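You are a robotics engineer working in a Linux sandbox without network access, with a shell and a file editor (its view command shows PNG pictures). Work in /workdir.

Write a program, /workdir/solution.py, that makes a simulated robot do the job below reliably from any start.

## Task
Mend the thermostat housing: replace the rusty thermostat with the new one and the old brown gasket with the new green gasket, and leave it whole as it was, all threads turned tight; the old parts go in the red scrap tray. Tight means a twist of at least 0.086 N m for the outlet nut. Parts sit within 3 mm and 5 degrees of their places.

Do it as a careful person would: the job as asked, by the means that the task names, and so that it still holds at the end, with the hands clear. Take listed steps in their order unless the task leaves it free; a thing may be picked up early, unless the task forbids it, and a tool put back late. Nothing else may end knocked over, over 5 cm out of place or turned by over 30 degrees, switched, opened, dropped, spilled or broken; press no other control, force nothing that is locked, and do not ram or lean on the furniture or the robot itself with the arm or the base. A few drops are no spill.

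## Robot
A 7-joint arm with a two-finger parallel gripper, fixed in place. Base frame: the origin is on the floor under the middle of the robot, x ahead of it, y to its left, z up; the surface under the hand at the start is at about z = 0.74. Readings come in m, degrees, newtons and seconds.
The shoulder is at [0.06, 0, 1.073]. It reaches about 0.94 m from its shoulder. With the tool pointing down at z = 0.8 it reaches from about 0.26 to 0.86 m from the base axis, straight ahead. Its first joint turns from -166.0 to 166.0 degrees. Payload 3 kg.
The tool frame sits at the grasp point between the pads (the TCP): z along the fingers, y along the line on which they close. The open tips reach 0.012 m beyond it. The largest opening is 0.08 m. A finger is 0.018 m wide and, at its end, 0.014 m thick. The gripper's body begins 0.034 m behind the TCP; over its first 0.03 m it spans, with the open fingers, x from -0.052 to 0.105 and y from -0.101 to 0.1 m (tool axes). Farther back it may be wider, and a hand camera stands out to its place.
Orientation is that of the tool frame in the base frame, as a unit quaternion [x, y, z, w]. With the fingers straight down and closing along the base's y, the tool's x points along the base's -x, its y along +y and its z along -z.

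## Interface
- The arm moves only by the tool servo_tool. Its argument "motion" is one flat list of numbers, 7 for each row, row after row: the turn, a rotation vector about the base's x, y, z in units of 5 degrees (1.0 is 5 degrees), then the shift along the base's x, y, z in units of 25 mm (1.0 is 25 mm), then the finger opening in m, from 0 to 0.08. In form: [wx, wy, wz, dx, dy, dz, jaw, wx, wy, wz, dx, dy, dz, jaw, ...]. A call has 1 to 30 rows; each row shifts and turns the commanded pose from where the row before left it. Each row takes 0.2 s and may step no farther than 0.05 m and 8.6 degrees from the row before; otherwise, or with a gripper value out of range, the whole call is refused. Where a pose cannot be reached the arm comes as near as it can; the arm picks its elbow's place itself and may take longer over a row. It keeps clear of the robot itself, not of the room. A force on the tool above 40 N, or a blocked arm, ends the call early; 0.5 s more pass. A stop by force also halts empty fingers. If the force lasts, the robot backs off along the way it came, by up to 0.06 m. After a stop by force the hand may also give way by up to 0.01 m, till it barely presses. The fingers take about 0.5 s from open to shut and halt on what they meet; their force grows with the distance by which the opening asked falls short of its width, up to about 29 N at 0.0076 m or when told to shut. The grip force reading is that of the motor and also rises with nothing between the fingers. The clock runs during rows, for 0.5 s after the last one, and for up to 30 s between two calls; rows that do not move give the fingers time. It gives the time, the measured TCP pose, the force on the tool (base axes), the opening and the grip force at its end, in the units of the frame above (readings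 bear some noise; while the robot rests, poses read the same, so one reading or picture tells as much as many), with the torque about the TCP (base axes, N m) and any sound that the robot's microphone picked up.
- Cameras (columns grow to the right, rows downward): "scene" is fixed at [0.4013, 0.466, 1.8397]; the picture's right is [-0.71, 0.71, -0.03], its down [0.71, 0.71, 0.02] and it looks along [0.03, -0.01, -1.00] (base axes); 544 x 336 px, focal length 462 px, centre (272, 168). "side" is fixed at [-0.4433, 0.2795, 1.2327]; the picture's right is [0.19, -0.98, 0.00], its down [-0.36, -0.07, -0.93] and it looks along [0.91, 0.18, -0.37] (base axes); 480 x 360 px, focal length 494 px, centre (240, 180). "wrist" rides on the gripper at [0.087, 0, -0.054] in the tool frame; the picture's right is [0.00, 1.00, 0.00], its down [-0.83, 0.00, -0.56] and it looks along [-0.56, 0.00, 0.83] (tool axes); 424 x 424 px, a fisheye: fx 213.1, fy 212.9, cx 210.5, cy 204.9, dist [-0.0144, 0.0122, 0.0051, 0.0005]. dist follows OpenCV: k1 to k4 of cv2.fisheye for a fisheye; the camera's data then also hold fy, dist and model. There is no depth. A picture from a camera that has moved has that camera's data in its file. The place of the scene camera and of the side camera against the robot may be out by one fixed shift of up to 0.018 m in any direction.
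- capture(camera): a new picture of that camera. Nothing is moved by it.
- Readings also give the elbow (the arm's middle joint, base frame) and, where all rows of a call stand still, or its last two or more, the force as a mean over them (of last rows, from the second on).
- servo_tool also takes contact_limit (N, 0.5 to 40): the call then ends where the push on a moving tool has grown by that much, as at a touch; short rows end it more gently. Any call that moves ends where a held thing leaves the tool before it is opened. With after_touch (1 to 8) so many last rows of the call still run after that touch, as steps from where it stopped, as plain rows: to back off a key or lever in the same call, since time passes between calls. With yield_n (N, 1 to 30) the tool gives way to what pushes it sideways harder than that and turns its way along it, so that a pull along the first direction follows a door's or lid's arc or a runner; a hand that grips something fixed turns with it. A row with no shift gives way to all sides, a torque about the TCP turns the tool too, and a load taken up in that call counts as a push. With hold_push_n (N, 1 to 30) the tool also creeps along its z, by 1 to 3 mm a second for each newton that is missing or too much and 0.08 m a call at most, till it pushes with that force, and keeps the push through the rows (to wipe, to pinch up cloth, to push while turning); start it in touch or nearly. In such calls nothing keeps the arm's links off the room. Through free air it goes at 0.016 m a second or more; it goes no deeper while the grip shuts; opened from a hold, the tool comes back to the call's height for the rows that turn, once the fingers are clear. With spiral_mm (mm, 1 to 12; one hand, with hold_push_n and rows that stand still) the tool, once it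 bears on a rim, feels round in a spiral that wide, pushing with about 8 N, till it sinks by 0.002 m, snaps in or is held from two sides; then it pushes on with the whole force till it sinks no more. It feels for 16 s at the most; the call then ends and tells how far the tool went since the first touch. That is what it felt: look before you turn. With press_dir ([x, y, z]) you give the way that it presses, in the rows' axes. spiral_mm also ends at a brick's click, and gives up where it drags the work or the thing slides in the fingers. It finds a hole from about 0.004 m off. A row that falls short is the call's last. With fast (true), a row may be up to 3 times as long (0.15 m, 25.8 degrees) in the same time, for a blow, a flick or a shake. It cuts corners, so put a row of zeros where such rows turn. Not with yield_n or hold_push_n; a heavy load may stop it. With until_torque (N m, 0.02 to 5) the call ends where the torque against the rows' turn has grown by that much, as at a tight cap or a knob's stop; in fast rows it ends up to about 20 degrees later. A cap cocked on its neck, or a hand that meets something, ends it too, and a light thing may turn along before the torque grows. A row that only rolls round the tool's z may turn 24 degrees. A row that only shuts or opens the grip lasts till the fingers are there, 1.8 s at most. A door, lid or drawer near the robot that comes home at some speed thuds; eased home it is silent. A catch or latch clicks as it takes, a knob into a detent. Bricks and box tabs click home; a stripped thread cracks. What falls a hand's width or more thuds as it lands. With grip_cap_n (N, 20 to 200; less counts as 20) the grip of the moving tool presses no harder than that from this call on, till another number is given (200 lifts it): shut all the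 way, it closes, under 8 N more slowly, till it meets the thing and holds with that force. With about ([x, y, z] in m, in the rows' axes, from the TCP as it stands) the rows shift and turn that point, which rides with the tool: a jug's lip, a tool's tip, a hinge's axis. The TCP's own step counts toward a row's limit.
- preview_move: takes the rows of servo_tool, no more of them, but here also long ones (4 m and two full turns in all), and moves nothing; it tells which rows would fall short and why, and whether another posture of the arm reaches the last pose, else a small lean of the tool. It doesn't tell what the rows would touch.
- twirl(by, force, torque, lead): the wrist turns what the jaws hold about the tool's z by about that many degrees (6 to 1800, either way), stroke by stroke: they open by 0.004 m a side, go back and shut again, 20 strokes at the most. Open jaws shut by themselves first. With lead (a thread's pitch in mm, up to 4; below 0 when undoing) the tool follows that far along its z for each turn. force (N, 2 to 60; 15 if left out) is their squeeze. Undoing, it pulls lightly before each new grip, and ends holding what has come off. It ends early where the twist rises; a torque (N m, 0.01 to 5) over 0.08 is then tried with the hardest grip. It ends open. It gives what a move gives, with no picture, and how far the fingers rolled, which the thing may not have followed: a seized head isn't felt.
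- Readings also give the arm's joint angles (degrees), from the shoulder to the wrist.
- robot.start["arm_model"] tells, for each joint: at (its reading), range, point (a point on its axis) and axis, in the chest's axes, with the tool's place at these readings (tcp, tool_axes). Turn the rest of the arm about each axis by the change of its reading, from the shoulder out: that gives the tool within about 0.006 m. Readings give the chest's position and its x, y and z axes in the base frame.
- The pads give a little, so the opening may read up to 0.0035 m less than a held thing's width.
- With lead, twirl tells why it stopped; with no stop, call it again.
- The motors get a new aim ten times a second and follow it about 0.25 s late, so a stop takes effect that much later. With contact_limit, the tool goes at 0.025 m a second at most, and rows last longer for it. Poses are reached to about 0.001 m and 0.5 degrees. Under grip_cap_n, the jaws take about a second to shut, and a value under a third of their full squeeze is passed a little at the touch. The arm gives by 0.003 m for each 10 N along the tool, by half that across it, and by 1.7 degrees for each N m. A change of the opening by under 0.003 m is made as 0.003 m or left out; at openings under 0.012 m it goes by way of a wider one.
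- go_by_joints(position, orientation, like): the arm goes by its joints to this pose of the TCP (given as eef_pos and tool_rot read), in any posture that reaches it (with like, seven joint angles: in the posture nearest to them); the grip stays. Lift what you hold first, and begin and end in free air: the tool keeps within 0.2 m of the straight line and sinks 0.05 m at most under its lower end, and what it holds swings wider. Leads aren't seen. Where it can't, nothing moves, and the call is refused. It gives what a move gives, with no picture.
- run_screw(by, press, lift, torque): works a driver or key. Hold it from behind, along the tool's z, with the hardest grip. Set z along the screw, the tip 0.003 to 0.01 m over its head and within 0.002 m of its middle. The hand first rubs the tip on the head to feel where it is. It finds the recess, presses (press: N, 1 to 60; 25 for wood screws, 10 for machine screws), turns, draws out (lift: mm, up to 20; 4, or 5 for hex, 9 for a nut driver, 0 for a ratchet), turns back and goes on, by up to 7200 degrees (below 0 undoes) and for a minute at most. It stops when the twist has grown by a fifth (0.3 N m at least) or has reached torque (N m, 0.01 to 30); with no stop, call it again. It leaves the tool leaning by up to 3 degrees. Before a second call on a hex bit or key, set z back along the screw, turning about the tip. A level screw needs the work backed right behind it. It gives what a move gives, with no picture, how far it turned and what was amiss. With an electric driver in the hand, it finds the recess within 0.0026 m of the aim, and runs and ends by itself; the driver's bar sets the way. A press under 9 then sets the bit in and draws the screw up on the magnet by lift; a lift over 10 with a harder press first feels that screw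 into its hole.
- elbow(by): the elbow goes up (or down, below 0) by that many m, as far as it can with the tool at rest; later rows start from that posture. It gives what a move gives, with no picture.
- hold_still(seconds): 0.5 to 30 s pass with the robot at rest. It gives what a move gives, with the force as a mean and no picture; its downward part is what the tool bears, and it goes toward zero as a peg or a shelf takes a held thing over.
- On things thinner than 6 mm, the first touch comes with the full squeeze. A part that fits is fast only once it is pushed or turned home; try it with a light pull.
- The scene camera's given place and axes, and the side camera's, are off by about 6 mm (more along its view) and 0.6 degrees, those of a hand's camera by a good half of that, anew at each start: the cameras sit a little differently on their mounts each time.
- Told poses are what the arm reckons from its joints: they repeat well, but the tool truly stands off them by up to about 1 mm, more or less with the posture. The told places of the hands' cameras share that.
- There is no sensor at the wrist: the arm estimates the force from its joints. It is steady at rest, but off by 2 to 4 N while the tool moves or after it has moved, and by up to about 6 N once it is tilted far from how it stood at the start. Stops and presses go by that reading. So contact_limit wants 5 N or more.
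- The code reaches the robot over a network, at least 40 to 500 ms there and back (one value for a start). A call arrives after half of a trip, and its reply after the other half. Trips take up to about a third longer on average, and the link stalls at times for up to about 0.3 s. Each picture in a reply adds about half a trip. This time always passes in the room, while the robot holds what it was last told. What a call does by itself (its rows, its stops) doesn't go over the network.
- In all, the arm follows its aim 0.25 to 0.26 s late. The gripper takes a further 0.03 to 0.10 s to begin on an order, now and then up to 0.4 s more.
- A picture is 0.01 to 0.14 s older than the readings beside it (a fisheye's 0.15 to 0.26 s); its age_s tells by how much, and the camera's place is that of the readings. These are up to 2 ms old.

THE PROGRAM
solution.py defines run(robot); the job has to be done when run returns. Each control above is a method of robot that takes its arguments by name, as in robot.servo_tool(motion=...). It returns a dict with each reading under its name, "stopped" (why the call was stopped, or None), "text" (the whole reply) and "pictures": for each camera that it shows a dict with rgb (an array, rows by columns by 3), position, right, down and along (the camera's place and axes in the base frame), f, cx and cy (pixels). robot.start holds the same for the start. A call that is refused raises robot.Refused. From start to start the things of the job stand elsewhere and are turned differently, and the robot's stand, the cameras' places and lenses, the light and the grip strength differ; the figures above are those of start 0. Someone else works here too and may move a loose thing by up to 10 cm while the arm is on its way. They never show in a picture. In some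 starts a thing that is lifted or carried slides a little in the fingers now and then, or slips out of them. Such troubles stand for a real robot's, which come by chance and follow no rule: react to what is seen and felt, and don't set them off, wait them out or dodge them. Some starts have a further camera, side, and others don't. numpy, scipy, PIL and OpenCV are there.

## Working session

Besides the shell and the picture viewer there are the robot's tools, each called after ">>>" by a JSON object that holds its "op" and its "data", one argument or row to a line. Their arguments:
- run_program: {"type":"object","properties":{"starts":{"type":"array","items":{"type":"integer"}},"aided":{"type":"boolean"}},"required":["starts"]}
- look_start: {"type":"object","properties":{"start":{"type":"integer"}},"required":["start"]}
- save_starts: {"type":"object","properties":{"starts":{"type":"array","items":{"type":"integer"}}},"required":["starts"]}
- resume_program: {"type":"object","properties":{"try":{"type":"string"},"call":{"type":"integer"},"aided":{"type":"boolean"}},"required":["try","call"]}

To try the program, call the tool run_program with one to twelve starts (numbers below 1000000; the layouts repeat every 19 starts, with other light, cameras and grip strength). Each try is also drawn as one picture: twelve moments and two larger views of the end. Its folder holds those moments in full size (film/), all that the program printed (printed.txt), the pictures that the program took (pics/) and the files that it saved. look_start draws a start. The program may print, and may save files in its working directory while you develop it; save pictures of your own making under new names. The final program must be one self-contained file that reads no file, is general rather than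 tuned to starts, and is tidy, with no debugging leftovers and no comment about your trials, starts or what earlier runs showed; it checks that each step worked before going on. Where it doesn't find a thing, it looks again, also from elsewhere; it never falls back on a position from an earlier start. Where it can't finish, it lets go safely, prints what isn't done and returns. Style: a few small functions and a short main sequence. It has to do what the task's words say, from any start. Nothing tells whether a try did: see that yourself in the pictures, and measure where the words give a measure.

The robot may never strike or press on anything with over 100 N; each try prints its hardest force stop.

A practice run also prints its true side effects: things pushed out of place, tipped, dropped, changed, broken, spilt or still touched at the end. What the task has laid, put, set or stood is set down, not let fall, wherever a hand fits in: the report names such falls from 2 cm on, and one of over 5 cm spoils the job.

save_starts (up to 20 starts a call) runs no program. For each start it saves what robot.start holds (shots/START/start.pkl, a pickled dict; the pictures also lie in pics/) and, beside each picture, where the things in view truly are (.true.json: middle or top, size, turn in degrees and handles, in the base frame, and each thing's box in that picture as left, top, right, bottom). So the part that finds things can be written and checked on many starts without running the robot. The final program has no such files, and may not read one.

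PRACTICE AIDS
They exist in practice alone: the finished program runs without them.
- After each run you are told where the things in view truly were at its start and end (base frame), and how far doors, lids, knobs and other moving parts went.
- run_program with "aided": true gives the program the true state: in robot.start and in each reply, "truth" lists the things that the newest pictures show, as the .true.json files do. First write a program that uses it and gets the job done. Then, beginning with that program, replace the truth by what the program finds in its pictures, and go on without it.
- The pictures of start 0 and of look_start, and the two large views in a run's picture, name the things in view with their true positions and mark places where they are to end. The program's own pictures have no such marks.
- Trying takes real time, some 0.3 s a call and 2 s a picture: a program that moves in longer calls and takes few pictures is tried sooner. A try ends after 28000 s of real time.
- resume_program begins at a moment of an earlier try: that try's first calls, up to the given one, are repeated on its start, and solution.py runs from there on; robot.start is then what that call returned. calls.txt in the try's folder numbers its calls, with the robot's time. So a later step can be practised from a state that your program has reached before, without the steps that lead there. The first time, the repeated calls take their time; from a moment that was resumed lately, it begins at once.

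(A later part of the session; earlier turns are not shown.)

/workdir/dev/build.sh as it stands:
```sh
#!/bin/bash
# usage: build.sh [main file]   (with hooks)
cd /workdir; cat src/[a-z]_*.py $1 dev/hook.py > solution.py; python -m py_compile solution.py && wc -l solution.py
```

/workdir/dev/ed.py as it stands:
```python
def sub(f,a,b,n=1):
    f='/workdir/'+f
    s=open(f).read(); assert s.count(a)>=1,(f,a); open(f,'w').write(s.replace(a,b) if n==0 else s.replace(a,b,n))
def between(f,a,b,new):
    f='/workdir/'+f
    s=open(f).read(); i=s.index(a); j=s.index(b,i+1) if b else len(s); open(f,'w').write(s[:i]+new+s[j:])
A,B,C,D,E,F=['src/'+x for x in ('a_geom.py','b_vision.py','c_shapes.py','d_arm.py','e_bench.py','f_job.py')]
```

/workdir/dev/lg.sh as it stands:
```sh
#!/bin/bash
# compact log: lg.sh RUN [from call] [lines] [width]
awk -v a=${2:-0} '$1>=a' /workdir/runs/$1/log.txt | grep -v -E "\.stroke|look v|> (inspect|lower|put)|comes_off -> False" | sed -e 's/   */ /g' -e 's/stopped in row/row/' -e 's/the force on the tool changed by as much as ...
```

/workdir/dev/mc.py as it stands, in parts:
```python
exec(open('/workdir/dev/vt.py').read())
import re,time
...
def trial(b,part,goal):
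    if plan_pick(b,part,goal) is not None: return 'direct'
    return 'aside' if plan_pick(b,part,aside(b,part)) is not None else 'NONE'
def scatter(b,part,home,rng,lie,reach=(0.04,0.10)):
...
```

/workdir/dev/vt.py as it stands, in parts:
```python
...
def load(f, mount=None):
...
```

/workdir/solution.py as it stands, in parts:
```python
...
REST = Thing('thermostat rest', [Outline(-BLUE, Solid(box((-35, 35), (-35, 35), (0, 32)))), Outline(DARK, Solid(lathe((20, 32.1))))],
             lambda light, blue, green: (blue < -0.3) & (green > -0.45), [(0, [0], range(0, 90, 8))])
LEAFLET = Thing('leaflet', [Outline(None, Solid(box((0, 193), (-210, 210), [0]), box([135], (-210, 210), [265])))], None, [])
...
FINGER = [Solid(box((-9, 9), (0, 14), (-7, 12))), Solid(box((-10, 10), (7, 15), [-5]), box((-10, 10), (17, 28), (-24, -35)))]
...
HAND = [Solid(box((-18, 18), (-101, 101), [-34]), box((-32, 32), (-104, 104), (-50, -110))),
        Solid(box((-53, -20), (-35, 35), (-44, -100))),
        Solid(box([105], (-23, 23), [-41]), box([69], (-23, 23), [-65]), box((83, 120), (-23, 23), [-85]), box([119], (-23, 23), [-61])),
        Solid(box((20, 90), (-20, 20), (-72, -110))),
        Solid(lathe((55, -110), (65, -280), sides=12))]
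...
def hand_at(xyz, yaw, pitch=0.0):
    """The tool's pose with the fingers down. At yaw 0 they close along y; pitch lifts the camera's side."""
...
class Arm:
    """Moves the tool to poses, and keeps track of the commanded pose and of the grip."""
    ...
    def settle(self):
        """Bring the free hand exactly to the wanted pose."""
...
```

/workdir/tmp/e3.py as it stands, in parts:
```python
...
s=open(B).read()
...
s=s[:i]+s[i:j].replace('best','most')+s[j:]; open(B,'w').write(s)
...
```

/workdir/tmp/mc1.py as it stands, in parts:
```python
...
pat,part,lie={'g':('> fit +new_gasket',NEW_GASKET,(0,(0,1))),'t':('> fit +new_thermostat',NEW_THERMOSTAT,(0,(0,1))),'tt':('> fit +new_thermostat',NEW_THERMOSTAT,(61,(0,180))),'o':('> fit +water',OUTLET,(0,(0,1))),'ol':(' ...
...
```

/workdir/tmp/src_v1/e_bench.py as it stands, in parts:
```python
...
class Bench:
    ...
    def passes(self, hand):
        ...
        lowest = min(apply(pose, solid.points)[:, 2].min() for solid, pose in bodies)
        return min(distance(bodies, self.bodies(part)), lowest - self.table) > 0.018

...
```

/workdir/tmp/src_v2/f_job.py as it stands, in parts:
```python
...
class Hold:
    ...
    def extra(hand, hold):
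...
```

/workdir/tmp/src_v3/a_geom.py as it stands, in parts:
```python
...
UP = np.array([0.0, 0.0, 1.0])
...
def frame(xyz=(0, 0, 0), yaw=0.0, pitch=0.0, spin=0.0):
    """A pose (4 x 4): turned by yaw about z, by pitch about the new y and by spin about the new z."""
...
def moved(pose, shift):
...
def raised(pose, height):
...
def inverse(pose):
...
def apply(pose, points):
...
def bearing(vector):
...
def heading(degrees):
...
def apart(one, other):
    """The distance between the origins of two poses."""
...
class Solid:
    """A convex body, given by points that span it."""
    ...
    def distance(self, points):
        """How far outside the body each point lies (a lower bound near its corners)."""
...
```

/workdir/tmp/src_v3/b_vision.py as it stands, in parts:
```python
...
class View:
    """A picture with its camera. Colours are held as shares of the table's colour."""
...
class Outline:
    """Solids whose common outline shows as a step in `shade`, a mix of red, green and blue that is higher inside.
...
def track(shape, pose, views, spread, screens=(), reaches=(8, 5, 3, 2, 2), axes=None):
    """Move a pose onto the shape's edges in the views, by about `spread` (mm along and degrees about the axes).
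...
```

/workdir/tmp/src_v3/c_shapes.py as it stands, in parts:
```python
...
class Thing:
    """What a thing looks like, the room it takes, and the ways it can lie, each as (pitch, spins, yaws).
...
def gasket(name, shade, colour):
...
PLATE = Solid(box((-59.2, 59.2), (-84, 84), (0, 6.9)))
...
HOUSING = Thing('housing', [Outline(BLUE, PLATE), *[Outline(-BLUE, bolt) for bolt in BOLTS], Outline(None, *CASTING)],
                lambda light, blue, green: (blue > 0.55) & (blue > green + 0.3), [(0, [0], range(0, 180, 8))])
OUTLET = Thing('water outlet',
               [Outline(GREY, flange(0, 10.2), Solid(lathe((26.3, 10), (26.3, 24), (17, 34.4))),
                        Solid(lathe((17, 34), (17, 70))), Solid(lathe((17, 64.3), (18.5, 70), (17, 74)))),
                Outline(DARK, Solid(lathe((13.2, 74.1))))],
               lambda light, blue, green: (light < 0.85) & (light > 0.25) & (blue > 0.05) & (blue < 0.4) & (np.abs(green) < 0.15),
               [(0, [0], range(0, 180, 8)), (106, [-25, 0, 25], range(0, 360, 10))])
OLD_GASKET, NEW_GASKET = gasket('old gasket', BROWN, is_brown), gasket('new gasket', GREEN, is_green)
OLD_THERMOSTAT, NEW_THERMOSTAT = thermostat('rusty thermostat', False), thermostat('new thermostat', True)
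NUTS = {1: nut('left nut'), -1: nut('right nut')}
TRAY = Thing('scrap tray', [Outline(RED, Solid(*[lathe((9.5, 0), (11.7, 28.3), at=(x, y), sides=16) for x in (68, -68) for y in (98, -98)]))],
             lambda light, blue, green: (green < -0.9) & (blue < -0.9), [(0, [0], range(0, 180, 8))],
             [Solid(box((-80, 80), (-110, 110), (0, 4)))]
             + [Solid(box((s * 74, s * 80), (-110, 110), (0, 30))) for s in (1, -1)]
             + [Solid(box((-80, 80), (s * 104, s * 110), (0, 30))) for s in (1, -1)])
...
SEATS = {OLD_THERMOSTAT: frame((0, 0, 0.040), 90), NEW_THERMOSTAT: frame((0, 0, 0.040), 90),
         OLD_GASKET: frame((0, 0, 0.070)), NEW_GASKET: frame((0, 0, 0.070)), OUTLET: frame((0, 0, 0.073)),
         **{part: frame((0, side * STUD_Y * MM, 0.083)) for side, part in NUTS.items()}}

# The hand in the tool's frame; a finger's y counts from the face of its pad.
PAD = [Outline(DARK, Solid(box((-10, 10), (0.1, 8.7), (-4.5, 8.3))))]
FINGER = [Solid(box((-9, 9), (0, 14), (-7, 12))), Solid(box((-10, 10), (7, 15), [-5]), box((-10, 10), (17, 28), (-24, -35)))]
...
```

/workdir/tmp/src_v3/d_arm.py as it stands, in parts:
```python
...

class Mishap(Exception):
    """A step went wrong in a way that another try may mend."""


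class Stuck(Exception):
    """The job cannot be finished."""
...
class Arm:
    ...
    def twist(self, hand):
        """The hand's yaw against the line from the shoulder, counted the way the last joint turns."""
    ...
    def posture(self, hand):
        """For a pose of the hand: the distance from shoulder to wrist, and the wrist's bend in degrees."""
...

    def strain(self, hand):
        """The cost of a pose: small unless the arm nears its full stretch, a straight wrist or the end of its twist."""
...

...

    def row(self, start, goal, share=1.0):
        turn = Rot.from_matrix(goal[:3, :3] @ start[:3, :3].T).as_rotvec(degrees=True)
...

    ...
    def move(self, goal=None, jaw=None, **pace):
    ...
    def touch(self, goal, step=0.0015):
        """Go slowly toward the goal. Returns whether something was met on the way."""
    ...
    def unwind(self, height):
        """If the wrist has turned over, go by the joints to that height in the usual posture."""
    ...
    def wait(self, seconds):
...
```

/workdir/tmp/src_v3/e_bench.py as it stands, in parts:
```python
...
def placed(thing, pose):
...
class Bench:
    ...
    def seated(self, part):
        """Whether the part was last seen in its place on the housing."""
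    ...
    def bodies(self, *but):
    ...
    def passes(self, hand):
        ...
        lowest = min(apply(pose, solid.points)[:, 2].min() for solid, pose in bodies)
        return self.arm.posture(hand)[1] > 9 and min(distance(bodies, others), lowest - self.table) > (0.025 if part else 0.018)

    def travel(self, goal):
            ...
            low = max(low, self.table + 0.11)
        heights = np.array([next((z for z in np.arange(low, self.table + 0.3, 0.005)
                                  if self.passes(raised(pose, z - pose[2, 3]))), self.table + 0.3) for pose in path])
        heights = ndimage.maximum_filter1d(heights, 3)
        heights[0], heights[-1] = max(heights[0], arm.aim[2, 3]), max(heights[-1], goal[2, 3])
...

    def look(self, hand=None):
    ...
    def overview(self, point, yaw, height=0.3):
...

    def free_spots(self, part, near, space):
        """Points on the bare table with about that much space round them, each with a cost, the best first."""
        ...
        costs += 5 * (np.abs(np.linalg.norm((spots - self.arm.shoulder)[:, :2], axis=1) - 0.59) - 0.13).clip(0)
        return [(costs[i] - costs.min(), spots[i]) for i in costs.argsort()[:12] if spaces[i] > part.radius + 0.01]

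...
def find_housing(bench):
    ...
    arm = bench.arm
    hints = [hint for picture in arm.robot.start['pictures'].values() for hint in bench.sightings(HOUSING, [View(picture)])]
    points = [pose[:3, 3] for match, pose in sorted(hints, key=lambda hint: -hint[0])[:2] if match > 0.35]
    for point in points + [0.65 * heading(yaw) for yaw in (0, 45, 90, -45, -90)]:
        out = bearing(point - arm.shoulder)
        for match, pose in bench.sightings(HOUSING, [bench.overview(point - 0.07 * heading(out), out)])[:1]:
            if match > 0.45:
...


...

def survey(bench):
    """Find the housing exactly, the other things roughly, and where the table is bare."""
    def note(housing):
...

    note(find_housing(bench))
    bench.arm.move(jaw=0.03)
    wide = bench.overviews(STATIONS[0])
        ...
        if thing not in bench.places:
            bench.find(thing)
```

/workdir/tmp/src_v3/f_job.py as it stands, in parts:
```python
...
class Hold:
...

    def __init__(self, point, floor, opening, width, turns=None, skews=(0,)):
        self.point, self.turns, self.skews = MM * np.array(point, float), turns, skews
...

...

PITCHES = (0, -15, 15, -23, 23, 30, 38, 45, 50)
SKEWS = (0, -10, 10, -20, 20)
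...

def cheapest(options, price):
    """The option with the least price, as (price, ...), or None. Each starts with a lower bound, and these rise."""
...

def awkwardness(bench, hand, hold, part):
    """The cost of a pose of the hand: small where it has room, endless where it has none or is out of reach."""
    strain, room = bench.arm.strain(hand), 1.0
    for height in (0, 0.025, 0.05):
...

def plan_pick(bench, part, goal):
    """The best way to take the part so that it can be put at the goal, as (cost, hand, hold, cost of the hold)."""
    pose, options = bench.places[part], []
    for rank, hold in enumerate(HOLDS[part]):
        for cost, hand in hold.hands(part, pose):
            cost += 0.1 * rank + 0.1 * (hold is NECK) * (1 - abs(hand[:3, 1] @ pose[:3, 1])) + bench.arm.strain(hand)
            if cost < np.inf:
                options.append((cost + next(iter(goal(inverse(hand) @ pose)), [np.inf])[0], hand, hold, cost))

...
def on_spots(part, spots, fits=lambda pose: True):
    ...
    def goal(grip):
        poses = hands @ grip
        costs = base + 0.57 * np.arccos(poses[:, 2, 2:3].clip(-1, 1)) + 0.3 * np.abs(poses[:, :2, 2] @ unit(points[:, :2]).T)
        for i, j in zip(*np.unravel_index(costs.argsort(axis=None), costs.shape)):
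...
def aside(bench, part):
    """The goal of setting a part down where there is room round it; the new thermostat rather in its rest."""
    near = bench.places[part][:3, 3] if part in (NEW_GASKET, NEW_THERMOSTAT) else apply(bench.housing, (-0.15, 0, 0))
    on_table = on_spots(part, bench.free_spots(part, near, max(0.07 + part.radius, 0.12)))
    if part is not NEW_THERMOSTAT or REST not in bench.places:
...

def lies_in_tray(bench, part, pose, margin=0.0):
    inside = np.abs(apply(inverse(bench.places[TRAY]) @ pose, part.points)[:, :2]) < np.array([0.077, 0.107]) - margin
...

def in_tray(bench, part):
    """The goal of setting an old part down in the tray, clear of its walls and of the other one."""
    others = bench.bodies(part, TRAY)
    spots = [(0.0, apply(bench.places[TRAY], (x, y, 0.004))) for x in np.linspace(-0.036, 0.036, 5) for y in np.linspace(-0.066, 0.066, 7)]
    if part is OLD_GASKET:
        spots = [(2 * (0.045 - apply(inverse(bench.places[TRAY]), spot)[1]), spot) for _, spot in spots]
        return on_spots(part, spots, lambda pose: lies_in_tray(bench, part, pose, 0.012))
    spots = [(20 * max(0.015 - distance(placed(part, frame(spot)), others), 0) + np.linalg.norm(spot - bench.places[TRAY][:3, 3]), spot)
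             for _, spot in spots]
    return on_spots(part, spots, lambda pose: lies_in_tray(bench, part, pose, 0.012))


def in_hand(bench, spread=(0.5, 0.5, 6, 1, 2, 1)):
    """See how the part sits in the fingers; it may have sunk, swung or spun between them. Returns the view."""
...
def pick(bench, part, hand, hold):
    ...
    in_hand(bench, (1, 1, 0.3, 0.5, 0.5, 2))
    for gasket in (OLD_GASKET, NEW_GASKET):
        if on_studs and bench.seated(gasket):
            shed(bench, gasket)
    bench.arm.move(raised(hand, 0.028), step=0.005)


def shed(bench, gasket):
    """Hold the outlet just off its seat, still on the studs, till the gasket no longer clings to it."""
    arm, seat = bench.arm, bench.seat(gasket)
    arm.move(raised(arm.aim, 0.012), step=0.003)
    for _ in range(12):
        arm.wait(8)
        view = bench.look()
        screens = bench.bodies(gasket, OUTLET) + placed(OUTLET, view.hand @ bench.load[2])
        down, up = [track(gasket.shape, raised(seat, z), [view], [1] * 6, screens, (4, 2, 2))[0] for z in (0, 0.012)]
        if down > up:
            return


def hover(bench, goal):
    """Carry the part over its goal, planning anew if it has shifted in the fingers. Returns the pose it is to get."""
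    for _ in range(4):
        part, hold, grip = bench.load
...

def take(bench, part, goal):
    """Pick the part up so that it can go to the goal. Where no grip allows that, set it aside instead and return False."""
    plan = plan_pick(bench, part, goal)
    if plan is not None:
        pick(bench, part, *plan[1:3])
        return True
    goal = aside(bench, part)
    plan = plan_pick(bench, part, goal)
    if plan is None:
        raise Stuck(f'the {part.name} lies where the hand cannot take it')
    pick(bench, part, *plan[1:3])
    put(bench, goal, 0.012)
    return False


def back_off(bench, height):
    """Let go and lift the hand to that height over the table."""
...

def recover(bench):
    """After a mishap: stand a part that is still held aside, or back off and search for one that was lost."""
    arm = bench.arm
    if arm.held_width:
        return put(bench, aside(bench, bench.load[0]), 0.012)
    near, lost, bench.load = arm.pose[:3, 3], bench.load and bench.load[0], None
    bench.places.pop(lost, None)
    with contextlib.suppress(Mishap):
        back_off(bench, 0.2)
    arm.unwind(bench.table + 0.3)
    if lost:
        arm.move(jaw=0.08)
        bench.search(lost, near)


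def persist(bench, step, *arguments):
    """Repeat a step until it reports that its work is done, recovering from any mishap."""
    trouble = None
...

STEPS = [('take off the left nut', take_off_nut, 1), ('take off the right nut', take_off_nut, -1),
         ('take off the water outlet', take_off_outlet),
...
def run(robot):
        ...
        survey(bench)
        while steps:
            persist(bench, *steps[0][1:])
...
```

```bash
cd /workdir; cat > tmp/p1.py <<'E'
exec(open('/workdir/dev/ed.py').read())
# --- first sight of the housing
sub(C,"""
# The hand in the tool's frame;""","""ASSEMBLY = Thing('housing', [*HOUSING.shape, Outline(None, *[Solid(apply(SEATS[OUTLET], body.points)) for body in OUTLET.bulk])],
                 HOUSING.colour, [(0, [0], range(0, 360, 8))], [PLATE])

# The hand in the tool's frame;""")
sub(E,"for hint in bench.sightings(HOUSING, [View(picture)])]","for hint in bench.sightings(ASSEMBLY, [View(picture)])]")
sub(E,"bench.sightings(HOUSING, [bench.overview(","bench.sightings(ASSEMBLY, [bench.overview(")
sub(E,"for yaw in (0, 45, 90, -45, -90)]","for yaw in (45, 0, 90, -45, -90)]")
sub(E,"""            bench.find(thing)
""","""            bench.find(thing)
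    return True
""")
sub(F,"""        survey(bench)
        while steps:""","""        while steps:""")
sub(F,"STEPS = [('take off the left nut'","STEPS = [('look the bench over', survey),\n         ('take off the left nut'")
sub(E,"""    note(find_housing(bench))
""","""    bench.places.clear()
    note(find_housing(bench))
""")
# --- arm
between(D,"    def strain(self","    def row(self",'''    def strain(self, hand, least_bend=BEND):
        """The cost of a pose: small unless the arm nears its full stretch, a straight wrist or the end of its twist."""
        (stretch, bend), twist = self.posture(hand), self.twist(hand)
        if not (0.22 < stretch < 0.707 and bend > least_bend and -112 < twist < 192 and np.hypot(*hand[:2, 3]) > 0.3):
            return np.inf
        return 0.008 * max(22 - bend, 0) + 5 * max(stretch - 0.69, 0) + 2e-4 * abs(twist - 30)

    def between(self, start, goal, step, turn):
        """Poses from start to goal, about a step and a turn apart, kept within reach and off the robot's body."""
        yaws = [self.twist(hand) + bearing(hand[:3, 3] - self.shoulder) for hand in (start, goal)]
        first, last = [Rot.from_matrix((frame(yaw=-yaw) @ hand)[:3, :3]) for yaw, hand in zip(yaws, (start, goal))]
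        lean = (last * first.inv()).as_rotvec(degrees=True)
        count = max(apart(start, goal) / step, np.linalg.norm(lean + (yaws[1] - yaws[0]) * UP) / turn, 0.5)
        nearest = min(0.42, np.hypot(*start[:2, 3]), np.hypot(*goal[:2, 3]))
        poses = [start]
        for share in np.linspace(0, 1, int(np.ceil(count)) + 1)[1:]:
            pose = frame(start[:3, 3] + share * (goal - start)[:3, 3], yaws[0] + share * (yaws[1] - yaws[0]))
            pose[:3, :3] = pose[:3, :3] @ (Rot.from_rotvec(share * lean, degrees=True) * first).as_matrix()
            outward = max(nearest - np.hypot(*pose[:2, 3]), 0) - 1.2 * max(self.posture(pose)[0] - 0.709, 0)
            poses.append(moved(pose, outward * heading(bearing(pose[:3, 3]))))
        return poses

''')
sub(D,'''class Mishap(Exception):''','''BEND, BEND_BACK = 9, -28  # the wrist's least bend in degrees: as a rule, and where nothing else will do


class Mishap(Exception):''')
sub(D,"the arm\n\n\nBEND","the arm\n\nBEND") if "the arm\n\n\nBEND" in open('/workdir/'+D).read() else None
sub(E,"return self.arm.posture(hand)[1] > 9 and min(distance","return min(distance")
between(E,"        heights = np.array([next((z for z","        heights = ndimage.maximum_filter1d",'''        bend = BEND_BACK if self.load and min(arm.posture(hand)[1] for hand in (arm.aim, goal)) < BEND else BEND
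        columns = [[raised(pose, z - pose[2, 3]) for z in np.arange(low, self.table + 0.3, 0.005)] for pose in path]
        heights = np.array([next((hand[2, 3] for hand in column if arm.posture(hand)[1] > bend and self.passes(hand)),
                                 self.table + 0.3) for column in columns])
''')
sub(E,"for i in costs.argsort()[:12] if","for i in costs.argsort()[:count] if")
sub(E,"def free_spots(self, part, near, space):","def free_spots(self, part, near, space, count=12):")
# --- holds
sub(F,'''    def __init__(self, point, floor, opening, width, turns=None, skews=(0,)):''','''    bend = BEND

    def __init__(self, point, floor, opening, width, turns=None, skews=(0,)):''')
between(F,"PITCHES = (0,","def cheapest",'''class Pinch(Hold):
    """A rough hold for a part however it lies, with the hand's x along a line in the part, or any way without one."""

    bend = BEND_BACK

    def __init__(self, point, floor, opening, width, along=(0, 0, 0)):
        super().__init__(point, floor, opening, width)
        self.along = along

    def hands(self, part, pose):
        line, foot = pose[:3, :3] @ self.along, part.foot(pose)
        ways = [(bearing(line) + turn, skew) for turn in (0, 180) for skew in SKEWS]
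        if np.hypot(*line[:2]) < 0.5:
            ways = [(turn, 0) for turn in range(0, 360, 15)]
        point = apply(pose, self.point) - foot * UP
        return [(0.002 * abs(pitch) + 0.015 * abs(skew) + 40 * abs(off),
                 raised(self.hand(point + off * heading(turn + skew), turn + skew, pitch), foot))
                for (turn, skew), pitch, off in itertools.product(ways, PITCHES, (0, -0.005, 0.005))]


PITCHES = (0, -15, 15, -23, 23, 30, 38, 45, 50)
SKEWS = (0, -10, 10, -20, 20)
TAB, TAB_SIDES = Hold((-55.6, 0, 10.5), 4.5, 18, 2.4, (90, -90), SKEWS), Pinch((-52, 0, 6), 2, 32, 17.4, (1, 0, 0))
BRIDGE, RIM = Hold((0, 0, 44), 38, 30, 11.5, (0, 180)), Hold((0, 0, 29), 2, 68, 53, None, SKEWS)
FLATS, COLLAR = Hold((0, 0, 9), 4, 24, 12.4, range(0, 360, 60), (0, -15, 15, 30)), Hold((0, 0, 3), 1.6, 26, 16, None, SKEWS)
NECK, LYING_NECK = Hold((0, 0, 51), 40, 55, 34, range(0, 360, 30)), Hold((0, 0, 52), 2, 55, 34)
HOLDS = {OLD_GASKET: [TAB, TAB_SIDES], NEW_GASKET: [TAB], OLD_THERMOSTAT: [RIM, BRIDGE], NEW_THERMOSTAT: [BRIDGE, RIM],
         OUTLET: [NECK, LYING_NECK], **dict.fromkeys(NUTS.values(), [FLATS, COLLAR])}
PINCHES = {**dict.fromkeys((OLD_GASKET, NEW_GASKET), [TAB_SIDES]), OUTLET: [Pinch((0, 0, 52), 2, 55, 34, (0, 0, 1))],
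           **dict.fromkeys((OLD_THERMOSTAT, NEW_THERMOSTAT), [Pinch((0, 0, 28), 2, 70, 47)]),
           **dict.fromkeys(NUTS.values(), [Pinch((0, 0, 5), 1.6, 24, 14)])}


''')
sub(F,"strain, room = bench.arm.strain(hand), 1.0","strain, room = bench.arm.strain(hand, hold.bend), 1.0")
sub(F,"def plan_pick(bench, part, goal):","def plan_pick(bench, part, goal, holds):")
sub(F,"enumerate(HOLDS[part])","enumerate(holds[part])")
sub(F,"            cost += 0.1 * rank + 0.1 * (hold is NECK) * (1 - abs(hand[:3, 1] @ pose[:3, 1])) + bench.arm.strain(hand)\n",
      "            cost += 0.1 * rank + 0.1 * (hold is NECK) * (1 - abs(hand[:3, 1] @ pose[:3, 1]))\n            cost += bench.arm.strain(hand, hold.bend) + 0.5 * (hold is TAB_SIDES)\n")
sub(F,"""        costs = base + 0.57 * np.arccos(poses[:, 2, 2:3].clip(-1, 1)) + 0.3""","""        upright = np.abs(poses[:, 2, 2:3]) if part is OLD_GASKET else poses[:, 2, 2:3]
        costs = base + 0.57 * np.arccos(upright.clip(-1, 1)) + 0.3""")
sub(F,"""    near = bench.places[part][:3, 3] if part in (NEW_GASKET, NEW_THERMOSTAT) else apply(bench.housing, (-0.15, 0, 0))
""","""    near = apply(bench.housing, (-0.15, 3 * SEATS[part][1, 3], 0))
    if part in (NEW_GASKET, NEW_THERMOSTAT):
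        near = bench.places[part][:3, 3]
""")
sub(F,"def lies_in_tray(",'''def into_the_open(bench, part):
    """The goal of shifting a part to a place with room round it, without turning the hand."""
    pose = bench.places[part]
    spots = [(cost, spot) for cost, spot in bench.free_spots(part, pose[:3, 3], 0.07 + part.radius, 150)
             if np.linalg.norm(spot - pose[:3, 3]) > 0.05]

    def goal(grip):
        hand = bench.arm.aim if bench.load else pose @ inverse(grip)
        under = [*apply(hand @ grip, part.middle)[:2], part.foot(hand @ grip)]
        return ((cost, moved(hand, spot - under)) for cost, spot in spots)
    return goal


def lies_in_tray(''')
between(F,"def in_tray(","def in_hand(",'''def in_tray(bench, part):
    """The goal of setting an old part down in its own half of the tray, clear of the walls and of the other one."""
    tray, others = bench.places[TRAY], bench.bodies(part, TRAY)
    spots = []
    for x, y in itertools.product(np.linspace(-0.036, 0.036, 5), np.linspace(-0.066, 0.066, 7)):
        spot = apply(tray, (x, y, 0.004))
        crowding = max(0.015 - distance(placed(part, frame(spot)), others), 0)
        spots.append((20 * crowding + 2 * abs(y - (0.044 if part is OLD_GASKET else -0.055)) + 0.3 * abs(x), spot))
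    return on_spots(part, spots, lambda pose: lies_in_tray(bench, part, pose, 0.012))


''')
between(F,"def shed(","def hover(",'''def shed(bench, gasket):
    """Hold the outlet just off its seat, still on the studs, till the gasket no longer clings to it."""
    arm, seat, low = bench.arm, bench.seat(gasket), raised(bench.arm.aim, 0.012)
    for _ in range(4):
        arm.touch(low, 0.003)
        arm.wait(20)
        arm.wait(20)
        arm.move(raised(low, 0.03), step=0.005)
        view = bench.look()
        screens = bench.bodies(gasket, OUTLET) + placed(OUTLET, view.hand @ bench.load[2])
        down, up = [track(gasket.shape, raised(seat, z), [view], [1] * 6, screens, (4, 2, 2))[0] for z in (0, 0.042)]
        if down > up:
            return


''')
sub(F,"""    for gasket in (OLD_GASKET, NEW_GASKET):
        if on_studs and bench.seated(gasket):
            shed(bench, gasket)
    bench.arm.move(raised(hand, 0.028), step=0.005)
""","""    for gasket in (OLD_GASKET, NEW_GASKET):
        if on_studs and bench.seated(gasket):
            return shed(bench, gasket)
    bench.arm.move(raised(hand, 0.028), step=0.005)
""")
between(F,"def take(bench","def back_off(",'''def take(bench, part, goal):
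    """Pick the part up so that it can go to the goal. Where no grip allows that, give it a better place and return False."""
    for way, holds in ((None, HOLDS), (aside, HOLDS), (into_the_open, PINCHES)):
        goal = way(bench, part) if way else goal
        plan = plan_pick(bench, part, goal, holds)
        if plan is not None:
            pick(bench, part, *plan[1:3])
            if way:
                put(bench, goal, 0.012)
            return way is None
    raise Stuck(f'the {part.name} lies where the hand cannot take it')


''')
between(F,"def recover(","def persist(",'''def recover(bench):
    """After a mishap: stand a part that is still held aside, or back off and search for one that was lost."""
    arm = bench.arm
    if arm.held_width:
        return put(bench, aside(bench, bench.load[0]), 0.012)
    lost, _, grip = bench.load or (None, None, np.eye(4))
    last, bench.load = arm.pose @ grip, None
    bench.places.pop(lost, None)
    with contextlib.suppress(Mishap):
        back_off(bench, 0.2)
    arm.unwind(bench.table + 0.3)
    if lost:
        arm.move(jaw=0.08)
        bench.places[lost] = bench.squared(lost, bench.search(lost, last[:3, 3]), last)


''')
E
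python tmp/p1.py && dev/build.sh; grep -n "^BEND" -B3 -A3 src/d_arm.py
sed -i "s/if plan_pick(b,part,goal) is not None: return 'direct'/if plan_pick(b,part,goal,HOLDS) is not None: return 'direct'/; s/    return 'aside' if plan_pick(b,part,aside(b,part)) is not None else 'NONE'/    if plan_pick(b,part,aside(b,part),HOLDS) is not None: return 'aside'\n    return 'shift' if plan_pick(b,part,into_the_open(b,part),PINCHES) is not None else 'NONE'/" dev/mc.py
(timeout 280 python tmp/mc1.py g 12; timeout 250 python tmp/mc1.py n 12) > tmp/o1 2>&1 & (timeout 280 python tmp/mc1.py tt 8;  timeout 250 python tmp/mc1.py nl 6) > tmp/o2 2>&1; wait; cat tmp/o1 tmp/o2
```

```text
1633 solution.py
2-
3-# ---------------------------------------------------------------- the arm
4-
5:BEND, BEND_BACK = 9, -28  # the wrist's least bend in degrees: as a rule, and where nothing else will do
6-
7-
8-class Mishap(Exception):
015_start17 4 (R0.92  30) (R0.88  30) (R0.93  30) (R0.90  30)
015_start3 1 (R0.86  30)
g {'direct': 167, 'shift': 7, 'aside': 1, 'NONE': 5} 16
n {'direct': 143, 'aside': 21, 'shift': 4} 62
tt {'aside': 108, 'shift': 12} 66
nl {'aside': 75, 'shift': 9} 166
```

```bash
cd /workdir; cat > dev/res.sh <<'E'
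#!/bin/bash
# usage: res.sh RUN CALL FIRST_STEP LAST_STEP [extra.py]  -> solution.py that goes on from that call with the bench as it was known
cd /workdir
python - "$@" > tmp/res_main.py <<'P'
import sys,pickle,glob,base64,zlib,numpy as np
run,call,a,b=sys.argv[1],int(sys.argv[2]),int(sys.argv[3]),int(sys.argv[4])
vs=[pickle.load(open(f,'rb')) for f in glob.glob(f'runs/{run}/v*.pkl')]
v=max((v for v in vs if v['call']<=call),key=lambda v:v['call']); d=pickle.load(open(f'runs/{run}/bench.pkl','rb'))
st=dict(bare=np.packbits(d['bare']).tobytes(),n=len(d['bare']),corner=d['corner'].tolist(),mount=v['mount'].tolist(),table=float(v['table']),places={k:p.tolist() for k,p in v['places'].items()},jaw=float(v['jaw']))
print(f'''

def restore(bench):
    import pickle, base64, zlib
    st = pickle.loads(zlib.decompress(base64.b64decode({base64.b64encode(zlib.compress(pickle.dumps(st)))!r})))
    things = {{t.name: t for t in [HOUSING, OUTLET, OLD_GASKET, NEW_GASKET, OLD_THERMOSTAT, NEW_THERMOSTAT, *NUTS.values(), TRAY, REST, LEAFLET]}}
    n = st['n']; bench.bare = np.unpackbits(np.frombuffer(st['bare'], np.uint8))[:n * n].reshape(n, n) > 0
    bench.corner, bench.mount, bench.table = np.array(st['corner']), np.array(st['mount']), st['table']
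    bench.places = {{things[k]: np.array(p) for k, p in st['places'].items()}}; bench.arm.jaw = st['jaw']
    return True
STEPS = [('restore', restore)] + STEPS[{a}:{b}]
_init = Arm.__init__
def _init2(self, robot):
    if 'arm_model' not in robot.start: robot.start['arm_model'] = dict(point=[[0.06, 0, 0]] * 2)
    _init(self, robot)
Arm.__init__ = _init2
''')
P
cat $5 /dev/null >> tmp/res_main.py; dev/build.sh tmp/res_main.py
E
chmod +x dev/res.sh; dev/res.sh 016_start6 729 10 11
```

```text
1650 solution.py
```

>>> {"op": "resume_program", "data": {
  "try": "016_start6",
  "call": 729,
  "aided": true
}}

```text
start 6: the program ran to its end; ended at 1419 s after 200 calls; force stops 0; side effects: none; picture: runs/019_start6/film.png
truly, at the start (base frame, m): new thermostat middle [0.655, 0.535, 0.765], turned -138.0 degrees; new green gasket middle [0.578, 0.189, 0.749], turned 114.0 degrees; water outlet middle [0.445, 0.516, 0.85], turned -45.0 degrees; outlet nut middle [0.409, 0.553, 0.829], turned -45.0 degrees; outlet nut middle [0.482, 0.479, 0.829], turned -45.0 degrees; rusty thermostat middle [0.445, 0.516, 0.805], turned -45.0 degrees; old brown gasket middle [0.438, 0.509, 0.819], turned -45.0 degrees; red scrap tray inside top [0.24, 0.721, 0.744], turned -45.0 degrees; thermostat rest middle [0.552, 0.354, 0.756], turned -45.0 degrees
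truly, at the end (base frame, m): new thermostat middle [0.446, 0.516, 0.805], turned -45.0 degrees; new green gasket middle [0.438, 0.509, 0.819], turned -45.0 degrees; water outlet middle [0.445, 0.516, 0.85], turned -45.0 degrees; outlet nut middle [0.409, 0.553, 0.829], turned 15.0 degrees; outlet nut middle [0.482, 0.479, 0.829], turned -165.0 degrees; rusty thermostat middle [0.281, 0.731, 0.769], turned -120.0 degrees; old brown gasket middle [0.21, 0.752, 0.753], turned -90.0 degrees; red scrap tray inside top [0.24, 0.722, 0.744], turned -45.0 degrees; thermostat rest middle [0.552, 0.354, 0.756], turned -45.0 degrees; red scrap tray middle [0.24, 0.722, 0.755], turned -45.0 degrees
The thermostat and the gasket are replaced, both nuts are tight and the old parts lie in the tray.
```

```bash
cd /workdir; dev/lg.sh 019_start6 0 60 130 | grep -v sightings; dev/res.sh 016_start16 544 9 10
```

```text
 0 0.0 > fit_nut -1
 7 1133.4 = inspect -> <378.6 468.9 740.2 y-4.5 t0.0> (0.8s)
 7 1133.4 = strokes_up -1 -> None (0.8s)
 7 1133.4 = plan_pick right_nut -> None (0.1s)
 7 1133.4 = plan_pick right_nut -> None (0.8s)
 7 1133.4 = plan_pick right_nut -> [0.666 <369.7 471.3 756.6 y-15.0 t135.0> 0.3379] (8.2s)
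 7 1133.4 > pick right_nut <369.7 471.3 756.6 y-15.0 t135.0> 
 11 1151.2 stop: row 6: touch aske [0.3696, 0.4715, 0.7606] F [-0.6, 2.2, -1.0] gap 0.0245
 11 1151.2 ! pick Mishap the fingers met something on their way to the right nut
 11 1151.2 ! fit_nut Mishap the fingers met something on their way to the right nut
 11 1151.2 > recover 
 13 1154.6 > fit_nut -1
 20 1164.2 = inspect -> <378.6 468.7 740.2 y-5.0 t0.0> (0.8s)
 20 1164.2 = strokes_up -1 -> None (0.8s)
 20 1164.2 = plan_pick right_nut -> None (0.1s)
 20 1164.2 = plan_pick right_nut -> [0.4792 <376.3 468.9 758.7 y-5.0 t157.0> 0.1603] (0.6s)
 20 1164.2 > pick right_nut <376.3 468.9 758.7 y-5.0 t157.0> 
 27 1175.9 stop: row 5: touch aske [0.3761, 0.469, 0.7597] F [-1.3, 1.0, -0.1] gap 0.0241
 30 1177.9 in_hand match 0.77 shift [ 0.1 0.1 -0. ] turn [-0. 0. -0.2]
 34 1184.6 in_hand match 0.79 shift [ 0.2 -0.1 0.3] turn [0.1 0.5 0. ]
 40 1191.7 stop: row 7: touch aske [0.3887, 0.3204, 0.7598] F [-2.0, 1.3, 0.0] gap 0.0122
 40 1191.7 = lower -> -0.0001567 (0.3s)
 42 1193.8 = fit_nut -> False (2.0s)
 42 1193.8 > fit_nut -1
 49 1202.4 = inspect -> <390.4 317.8 740.2 y-60.0 t0.0> (0.4s)
 49 1202.4 = strokes_up -1 -> None (0.4s)
 49 1202.4 = plan_pick right_nut -> [0.117 <389.3 319.8 758.7 y120.0 t157.0> 0.07284] (0.1s)
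 49 1202.4 > pick right_nut <389.3 319.8 758.7 y120.0 t157.0> 
 63 1217.9 in_hand match 0.88 shift [ 0.1 -0.4 -0. ] turn [0. 0. 0.]
 64 1219.8 > start_thread -1
 68 1229.5 in_hand match 0.87 shift [ 0.1 0.1 -0.1] turn [-0.1 0.1 0. ]
 74 1238.8 stop: row 8: touch aske [0.4839, 0.4792, 0.8493] F [-0.1, -0.1, 0.1] gap 0.0122
 74 1238.8 = lower -> -1.907e-05 (1.0s)
 78 1243.9 = comes_off -> False (0.0s)
 78 1243.9 > run_down -1 36
 198 1415.9 = inspect -> <482.2 479.4 823.2 y45.4 t0.0> (0.5s)
 198 1415.9 = strokes_up -1 -> 0 (0.5s)
 198 1415.9 = fit_nut -> True (2.4s)
 198 1415.9 > withdraw 
 200 1418.9 end
1650 solution.py
```

>>> {"op": "resume_program", "data": {
  "try": "016_start16",
  "call": 544,
  "aided": true
}}

```text
start 16: the program ran to its end; ended at 1376 s after 183 calls; force stops 0; side effects: none; picture: runs/020_start16/film.png
truly, at the start (base frame, m): new thermostat middle [0.598, 0.467, 0.765], turned -174.0 degrees; new green gasket middle [0.556, 0.195, 0.749], turned -55.0 degrees; water outlet middle [0.445, 0.516, 0.85], turned -45.0 degrees; outlet nut middle [0.409, 0.553, 0.829], turned -45.0 degrees; outlet nut middle [0.482, 0.479, 0.829], turned -45.0 degrees; old brown gasket middle [0.438, 0.509, 0.819], turned -45.0 degrees; red scrap tray inside top [0.24, 0.721, 0.744], turned -45.0 degrees; thermostat rest middle [0.552, 0.354, 0.756], turned -45.0 degrees
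truly, at the end (base frame, m): new thermostat middle [0.446, 0.516, 0.805], turned 135.0 degrees; new green gasket middle [0.439, 0.508, 0.819], turned -45.0 degrees; water outlet middle [0.446, 0.516, 0.85], turned -45.0 degrees; outlet nut middle [0.383, 0.482, 0.747], turned 34.0 degrees; outlet nut middle [0.26, 0.417, 0.746], turned 29.0 degrees; rusty thermostat middle [0.283, 0.732, 0.769], turned -30.0 degrees; old brown gasket middle [0.21, 0.752, 0.753], turned -90.0 degrees; red scrap tray inside top [0.241, 0.722, 0.744], turned -45.0 degrees; thermostat rest middle [0.552, 0.354, 0.756], turned -45.0 degrees; red scrap tray middle [0.241, 0.722, 0.755], turned -45.0 degrees; leaflet middle [0.632, 0.713, 0.873], turned -50.0 degrees
Stopped: the fingers met something on their way to the left nut. Not done: fit and tighten the left nut
```

```bash
cd /workdir; dev/lg.sh 020_start16 0 70 130 | grep -v sightings; dev/res.sh 016_start13 340 4 5
```

```text
 0 0.0 > fit_nut 1
 7 953.4 = inspect -> <386.4 477.3 747.7 y-125.7 t99.8> (1.4s)
 7 953.4 = strokes_up 1 -> None (1.4s)
 7 953.4 = plan_pick left_nut -> None (0.0s)
 7 953.4 = plan_pick left_nut -> None (0.4s)
 7 953.4 = plan_pick left_nut -> [1.493 <374.0 478.6 755.4 y15.0 t130.0> 0.6239] (3.7s)
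 7 953.4 > pick left_nut <374.0 478.6 755.4 y15.0 t130.0> 
 14 972.7 stop: row 7: touch aske [0.3739, 0.4793, 0.7625] F [-1.2, 2.3, 0.4] gap 0.0238
 14 972.7 ! pick Mishap the fingers met something on their way to the left nut
 14 972.7 ! fit_nut Mishap the fingers met something on their way to the left nut
 14 972.7 > recover 
 16 976.3 > fit_nut 1
 23 992.5 = inspect -> <386.4 477.0 747.8 y-125.1 t100.0> (1.6s)
 23 992.5 = strokes_up 1 -> None (1.6s)
 23 992.5 = plan_pick left_nut -> None (0.0s)
 23 992.5 = plan_pick left_nut -> None (0.5s)
 23 992.5 = plan_pick left_nut -> [1.411 <374.4 478.4 755.8 y15.0 t135.0> 0.6052] (4.1s)
 23 992.5 > pick left_nut <374.4 478.4 755.8 y15.0 t135.0> 
 30 1010.0 stop: row 7: touch aske [0.3742, 0.4789, 0.7612] F [0.4, 3.2, -2.0] gap 0.0237
 30 1010.0 ! pick Mishap the fingers met something on their way to the left nut
 30 1010.0 ! fit_nut Mishap the fingers met something on their way to the left nut
 30 1010.0 > recover 
 32 1013.5 > fit_nut 1
 39 1029.6 = inspect -> <386.3 477.1 747.8 y-125.3 t99.1> (1.6s)
 39 1029.6 = strokes_up 1 -> None (1.6s)
 39 1029.6 = plan_pick left_nut -> None (0.0s)
 39 1029.6 = plan_pick left_nut -> None (0.4s)
 39 1029.6 = plan_pick left_nut -> [1.405 <374.3 478.5 755.8 y15.0 t135.0> 0.605] (4.0s)
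 39 1029.6 > pick left_nut <374.3 478.5 755.8 y15.0 t135.0> 
 46 1047.2 stop: row 7: touch aske [0.3743, 0.4789, 0.7614] F [0.4, 2.1, 0.8] gap 0.0244
 46 1047.2 ! pick Mishap the fingers met something on their way to the left nut
 46 1047.2 ! fit_nut Mishap the fingers met something on their way to the left nut
 46 1047.2 > recover 
 48 1050.8 > fit_nut 1
 55 1067.0 = inspect -> <386.4 477.2 747.9 y-123.9 t100.2> (1.6s)
 55 1067.0 = strokes_up 1 -> None (1.6s)
 55 1067.0 = plan_pick left_nut -> None (0.0s)
 55 1067.0 = plan_pick left_nut -> None (0.4s)
 55 1067.0 = plan_pick left_nut -> [1.401 <374.4 478.6 755.9 y15.0 t135.0> 0.605] (4.0s)
 55 1067.0 > pick left_nut <374.4 478.6 755.9 y15.0 t135.0> 
 62 1084.2 stop: row 7: touch aske [0.3746, 0.4782, 0.7611] F [2.3, 2.2, 2.3] gap 0.0244
 62 1084.2 ! pick Mishap the fingers met something on their way to the left nut
 62 1084.2 ! fit_nut Mishap the fingers met something on their way to the left nut
 62 1084.2 > recover 
 64 1087.8 > fit_nut 1
 71 1103.9 = inspect -> <386.5 477.3 747.8 y-124.7 t100.5> (1.5s)
 71 1103.9 = strokes_up 1 -> None (1.5s)
 71 1103.9 = plan_pick left_nut -> None (0.0s)
 71 1103.9 = plan_pick left_nut -> None (0.5s)
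 71 1103.9 = plan_pick left_nut -> [1.493 <374.1 478.6 755.4 y15.0 t130.0> 0.624] (3.8s)
 71 1103.9 > pick left_nut <374.1 478.6 755.4 y15.0 t130.0> 
 78 1120.9 stop: row 7: touch aske [0.3739, 0.4782, 0.7611] F [1.8, 0.4, 1.6] gap 0.0244
 78 1120.9 ! pick Mishap the fingers met something on their way to the left nut
 78 1120.9 ! fit_nut Mishap the fingers met something on their way to the left nut
 78 1120.9 > recover 
 80 1124.5 > fit_nut 1
 87 1140.9 = inspect -> <386.4 477.2 747.9 y-126.4 t99.4> (1.5s)
 87 1140.9 = strokes_up 1 -> None (1.5s)
 87 1140.9 = plan_pick left_nut -> None (0.0s)
 87 1140.9 = plan_pick left_nut -> None (0.4s)
 87 1140.9 = plan_pick left_nut -> [1.402 <374.4 478.6 755.9 y15.0 t135.0> 0.6049] (3.9s)
 87 1140.9 > pick left_nut <374.4 478.6 755.9 y15.0 t135.0> 
 94 1158.2 stop: row 7: touch aske [0.3742, 0.479, 0.7616] F [1.1, 2.1, 1.1] gap 0.0244
 94 1158.2 ! pick Mishap the fingers met something on their way to the left nut
1650 solution.py
```

>>> {"op": "resume_program", "data": {
  "try": "016_start13",
  "call": 340,
  "aided": true
}}

```text
start 13: the program ran to its end; ended at 681 s after 53 calls; force stops 0; side effects: none; picture: runs/021_start13/film.png
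truly, at the start (base frame, m): new thermostat middle [0.598, 0.478, 0.765], turned 88.0 degrees; new green gasket middle [0.671, 0.303, 0.749], turned 42.0 degrees; water outlet middle [0.445, 0.516, 0.85], turned -45.0 degrees; outlet nut middle [0.409, 0.553, 0.829], turned -45.0 degrees; outlet nut middle [0.482, 0.479, 0.829], turned -45.0 degrees; rusty thermostat middle [0.445, 0.516, 0.805], turned -45.0 degrees; old brown gasket middle [0.438, 0.509, 0.819], turned -45.0 degrees; red scrap tray inside top [0.24, 0.721, 0.744], turned -45.0 degrees
truly, at the end (base frame, m): new thermostat middle [0.598, 0.478, 0.765], turned 88.0 degrees; new green gasket middle [0.671, 0.303, 0.749], turned 42.0 degrees; water outlet middle [0.107, 0.544, 0.777], turned 89.0 degrees; outlet nut middle [0.333, 0.375, 0.746], turned -90.0 degrees; outlet nut middle [0.22, 0.46, 0.746], turned 30.0 degrees; rusty thermostat middle [0.445, 0.516, 0.805], turned -45.0 degrees; old brown gasket middle [0.208, 0.751, 0.753], turned -178.0 degrees; red scrap tray inside top [0.241, 0.721, 0.744], turned -45.0 degrees; red scrap tray middle [0.241, 0.721, 0.755], turned -45.0 degrees
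The thermostat and the gasket are replaced, both nuts are tight and the old parts lie in the tray.
```

```bash
cd /workdir; dev/lg.sh 021_start13 0 50 130
```

```text
 0 0.0 > scrap old_gasket
 7 611.9 = sightings scrap_tray [v0 v1] <240.8 721.4 739.6 y44.9 t0.0> 0.06 -> [[0.854 <240.4 721.2 739.6 y44.9 t0.0>] [0.8241 <24
 7 611.9 = inspect -> <240.4 721.2 739.6 y44.9 t0.0> (0.5s)
 14 621.7 = sightings old_gasket [v2 v3] <256.6 590.6 763.2 y162.6 t157.4> 0.06 -> [[0.6428 <257.4 589.2 766.3 y161.0 t158.0>] [0.
 14 621.7 = inspect -> <257.4 589.2 766.3 y161.0 t158.0> (2.8s)
 14 621.7 = plan_pick old_gasket -> [0.9362 <306.6 574.6 761.9 y161.0 t180.0> 0.6232] (0.3s)
 14 621.7 > pick old_gasket <306.6 574.6 761.9 y161.0 t180.0> 
 25 640.9 in_hand match 0.70 shift [-0.3 1.5 -1.6] turn [ 0.4 0.6 -2.1]
 29 648.4 in_hand match 0.81 shift [0.3 0.1 0.2] turn [ 0.7 -0.1 -0.3]
 35 656.3 = lower -> -0.002811 (0.3s)
 37 658.6 > scrap old_gasket
 44 668.1 = sightings scrap_tray [v6 v7] <240.4 721.2 739.6 y44.9 t0.0> 0.06 -> [[0.9463 <241.0 720.9 739.6 y44.9 t0.0>] [0.5588 <
 44 668.1 = inspect -> <241.0 720.9 739.6 y44.9 t0.0> (0.5s)
 51 677.1 = sightings old_gasket [v8 v9] <211.3 741.1 765.8 y-88.1 t157.9> 0.06 -> [[0.7248 <209.0 740.8 743.1 y-87.6 t0.5>] [0.72
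 51 677.1 = inspect -> <208.9 740.7 743.1 y-87.6 t0.0> (1.1s)
 51 677.1 = scrap -> True (1.6s)
 51 677.1 > withdraw 
 53 681.4 end
```

```bash
cd /workdir; cat > dev/e12.py <<'E'


def run(robot):
    arm = Arm(robot)
    out = 75
    at = arm.shoulder * [1, 1, 0] + 0.5 * heading(out)
    for jaw, pitches in ((0.024, (0, 15, 23, 30, 38, 45, 50, 60, -15, -23, -30)), (0.06, (0, 45))):
        for pitch in pitches:
            yaw = out + (0 if pitch >= 0 else 180)
            hand = hand_at(at, yaw, pitch)
            lows = [-apply(hand_at((0, 0, 0), yaw, pitch), s.points)[:, 2].min() for s in FINGER + HAND[:3]]
            arm.move(raised(arm.aim, 0.9 - arm.aim[2, 3]), jaw)
            arm.move(raised(hand, 0.9))
            arm.move(raised(hand, 0.74 + max(lows) + 0.016)); arm.settle()
            t = arm.touch(raised(hand, 0.74 + max(lows) - 0.008), 0.001)
            print(jaw, pitch, t, 'z %.1f' % (1000 * (arm.pose[2, 3] - 0.74)), 'model', (1000 * np.array(lows)).round(1), 'F', arm.read['wrist_force'][2], 'M', arm.read['moment'])
    arm.move(raised(arm.aim, 0.1))
E
cat src/[a-z]_*.py dev/e12.py > solution.py
```

```text
(no output)
```

>>> {"op": "run_program", "data": {
  "starts": [0],
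  "aided": true
}}

```text
start 0: the program ran to its end; ended at 164 s after 99 calls; force stops 0; side effects: none; picture: runs/022_start0/film.png
truly, at the start (base frame, m): new thermostat middle [0.335, 0.357, 0.765], turned 130.0 degrees; new green gasket middle [0.65, 0.204, 0.749], turned 30.0 degrees; water outlet middle [0.481, 0.481, 0.85], turned -45.0 degrees; outlet nut middle [0.444, 0.518, 0.829], turned -45.0 degrees; outlet nut middle [0.518, 0.444, 0.829], turned -45.0 degrees; rusty thermostat middle [0.481, 0.481, 0.805], turned -45.0 degrees; old brown gasket middle [0.473, 0.473, 0.819], turned -45.0 degrees; red scrap tray inside top [0.276, 0.686, 0.744], turned -45.0 degrees; thermostat rest middle [0.587, 0.318, 0.756], turned -45.0 degrees
truly, at the end (base frame, m): new thermostat middle [0.335, 0.357, 0.765], turned 130.0 degrees; new green gasket middle [0.65, 0.204, 0.749], turned 30.0 degrees; water outlet middle [0.481, 0.481, 0.85], turned -45.0 degrees; outlet nut middle [0.444, 0.518, 0.829], turned -45.0 degrees; outlet nut middle [0.518, 0.444, 0.829], turned -45.0 degrees; rusty thermostat middle [0.481, 0.481, 0.805], turned -45.0 degrees; old brown gasket middle [0.473, 0.473, 0.819], turned -45.0 degrees; red scrap tray inside top [0.276, 0.686, 0.744], turned -45.0 degrees; red scrap tray middle [0.276, 0.686, 0.755], turned -45.0 degrees; thermostat rest middle [0.587, 0.318, 0.756], turned -45.0 degrees
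0.024 0 True z 13.5 model [ 12.  -5. -34. -44. -41.] F 1.0 M [-0.05, -0.19, 0.33]
0.024 15 True z 15.4 model [ 13.9  -2.2 -28.2 -28.8 -66.8] F 0.1 M [0.11, 0.18, 0.3]
0.024 23 True z 15.9 model [ 14.6  -0.7 -24.3 -19.8 -78.8] F 0.5 M [0.06, -0.02, 0.35]
0.024 30 True z 16.3 model [ 14.9   0.7 -20.4 -11.6 -88. ] F 2.6 M [0.12, -0.02, 0.3]
0.024 38 True z 16.4 model [ 15.    2.2 -15.7  -2.  -93.7] F 1.1 M [0.17, -0.12, 0.33]
0.024 45 True z 16.4 model [ 14.8   3.5 -11.3   6.4 -94.8] F 1.1 M [-0.08, -0.07, 0.47]
0.024 50 True z 16.1 model [ 14.6   4.4  -7.6  12.3 -94.6] F 1.2 M [0.12, -0.01, 0.5]
0.024 60 True z 24.0 model [ 13.8   6.2   2.7  23.9 -92.3] F 2.3 M [0.11, -0.16, 0.5]
0.024 -15 True z 15.2 model [ 13.9  -2.2 -28.2 -47.7 -12.4] F 2.2 M [-0.01, 0.14, 0.14]
0.024 -23 True z 15.7 model [ 14.6  -0.7 -24.3 -48.3   3.3] F 0.6 M [0.14, 0.27, 0.35]
0.024 -30 True z 16.1 model [ 14.9   0.7 -20.4 -48.1  17. ] F 0.9 M [0.08, -0.08, 0.35]
0.06 0 True z 13.4 model [ 12.  -5. -34. -44. -41.] F -0.1 M [0.3, 0.01, 0.21]
0.06 45 True z 16.4 model [ 14.8   3.5 -11.3   6.4 -94.8] F 1.0 M [0.01, -0.11, 0.48]
```

```bash
cd /workdir; ls runs/020_start16/film | head -20; python - <<'E'
import cv2,glob
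fs=sorted(glob.glob('/workdir/runs/020_start16/film/*'))
print([ (f[-12:],cv2.imread(f).shape) for f in fs[:3]])
E
```

```text
00_0s.png
01_35s.png
02_105s.png
03_147s.png
04_231s.png
05_332s.png
06_507s.png
07_698s.png
08_860s.png
09_1004s.png
10_1240s.png
11_1376s.png
[('lm/00_0s.png', (400, 640, 3)), ('m/01_35s.png', (400, 640, 3)), ('/02_105s.png', (400, 640, 3))]
```

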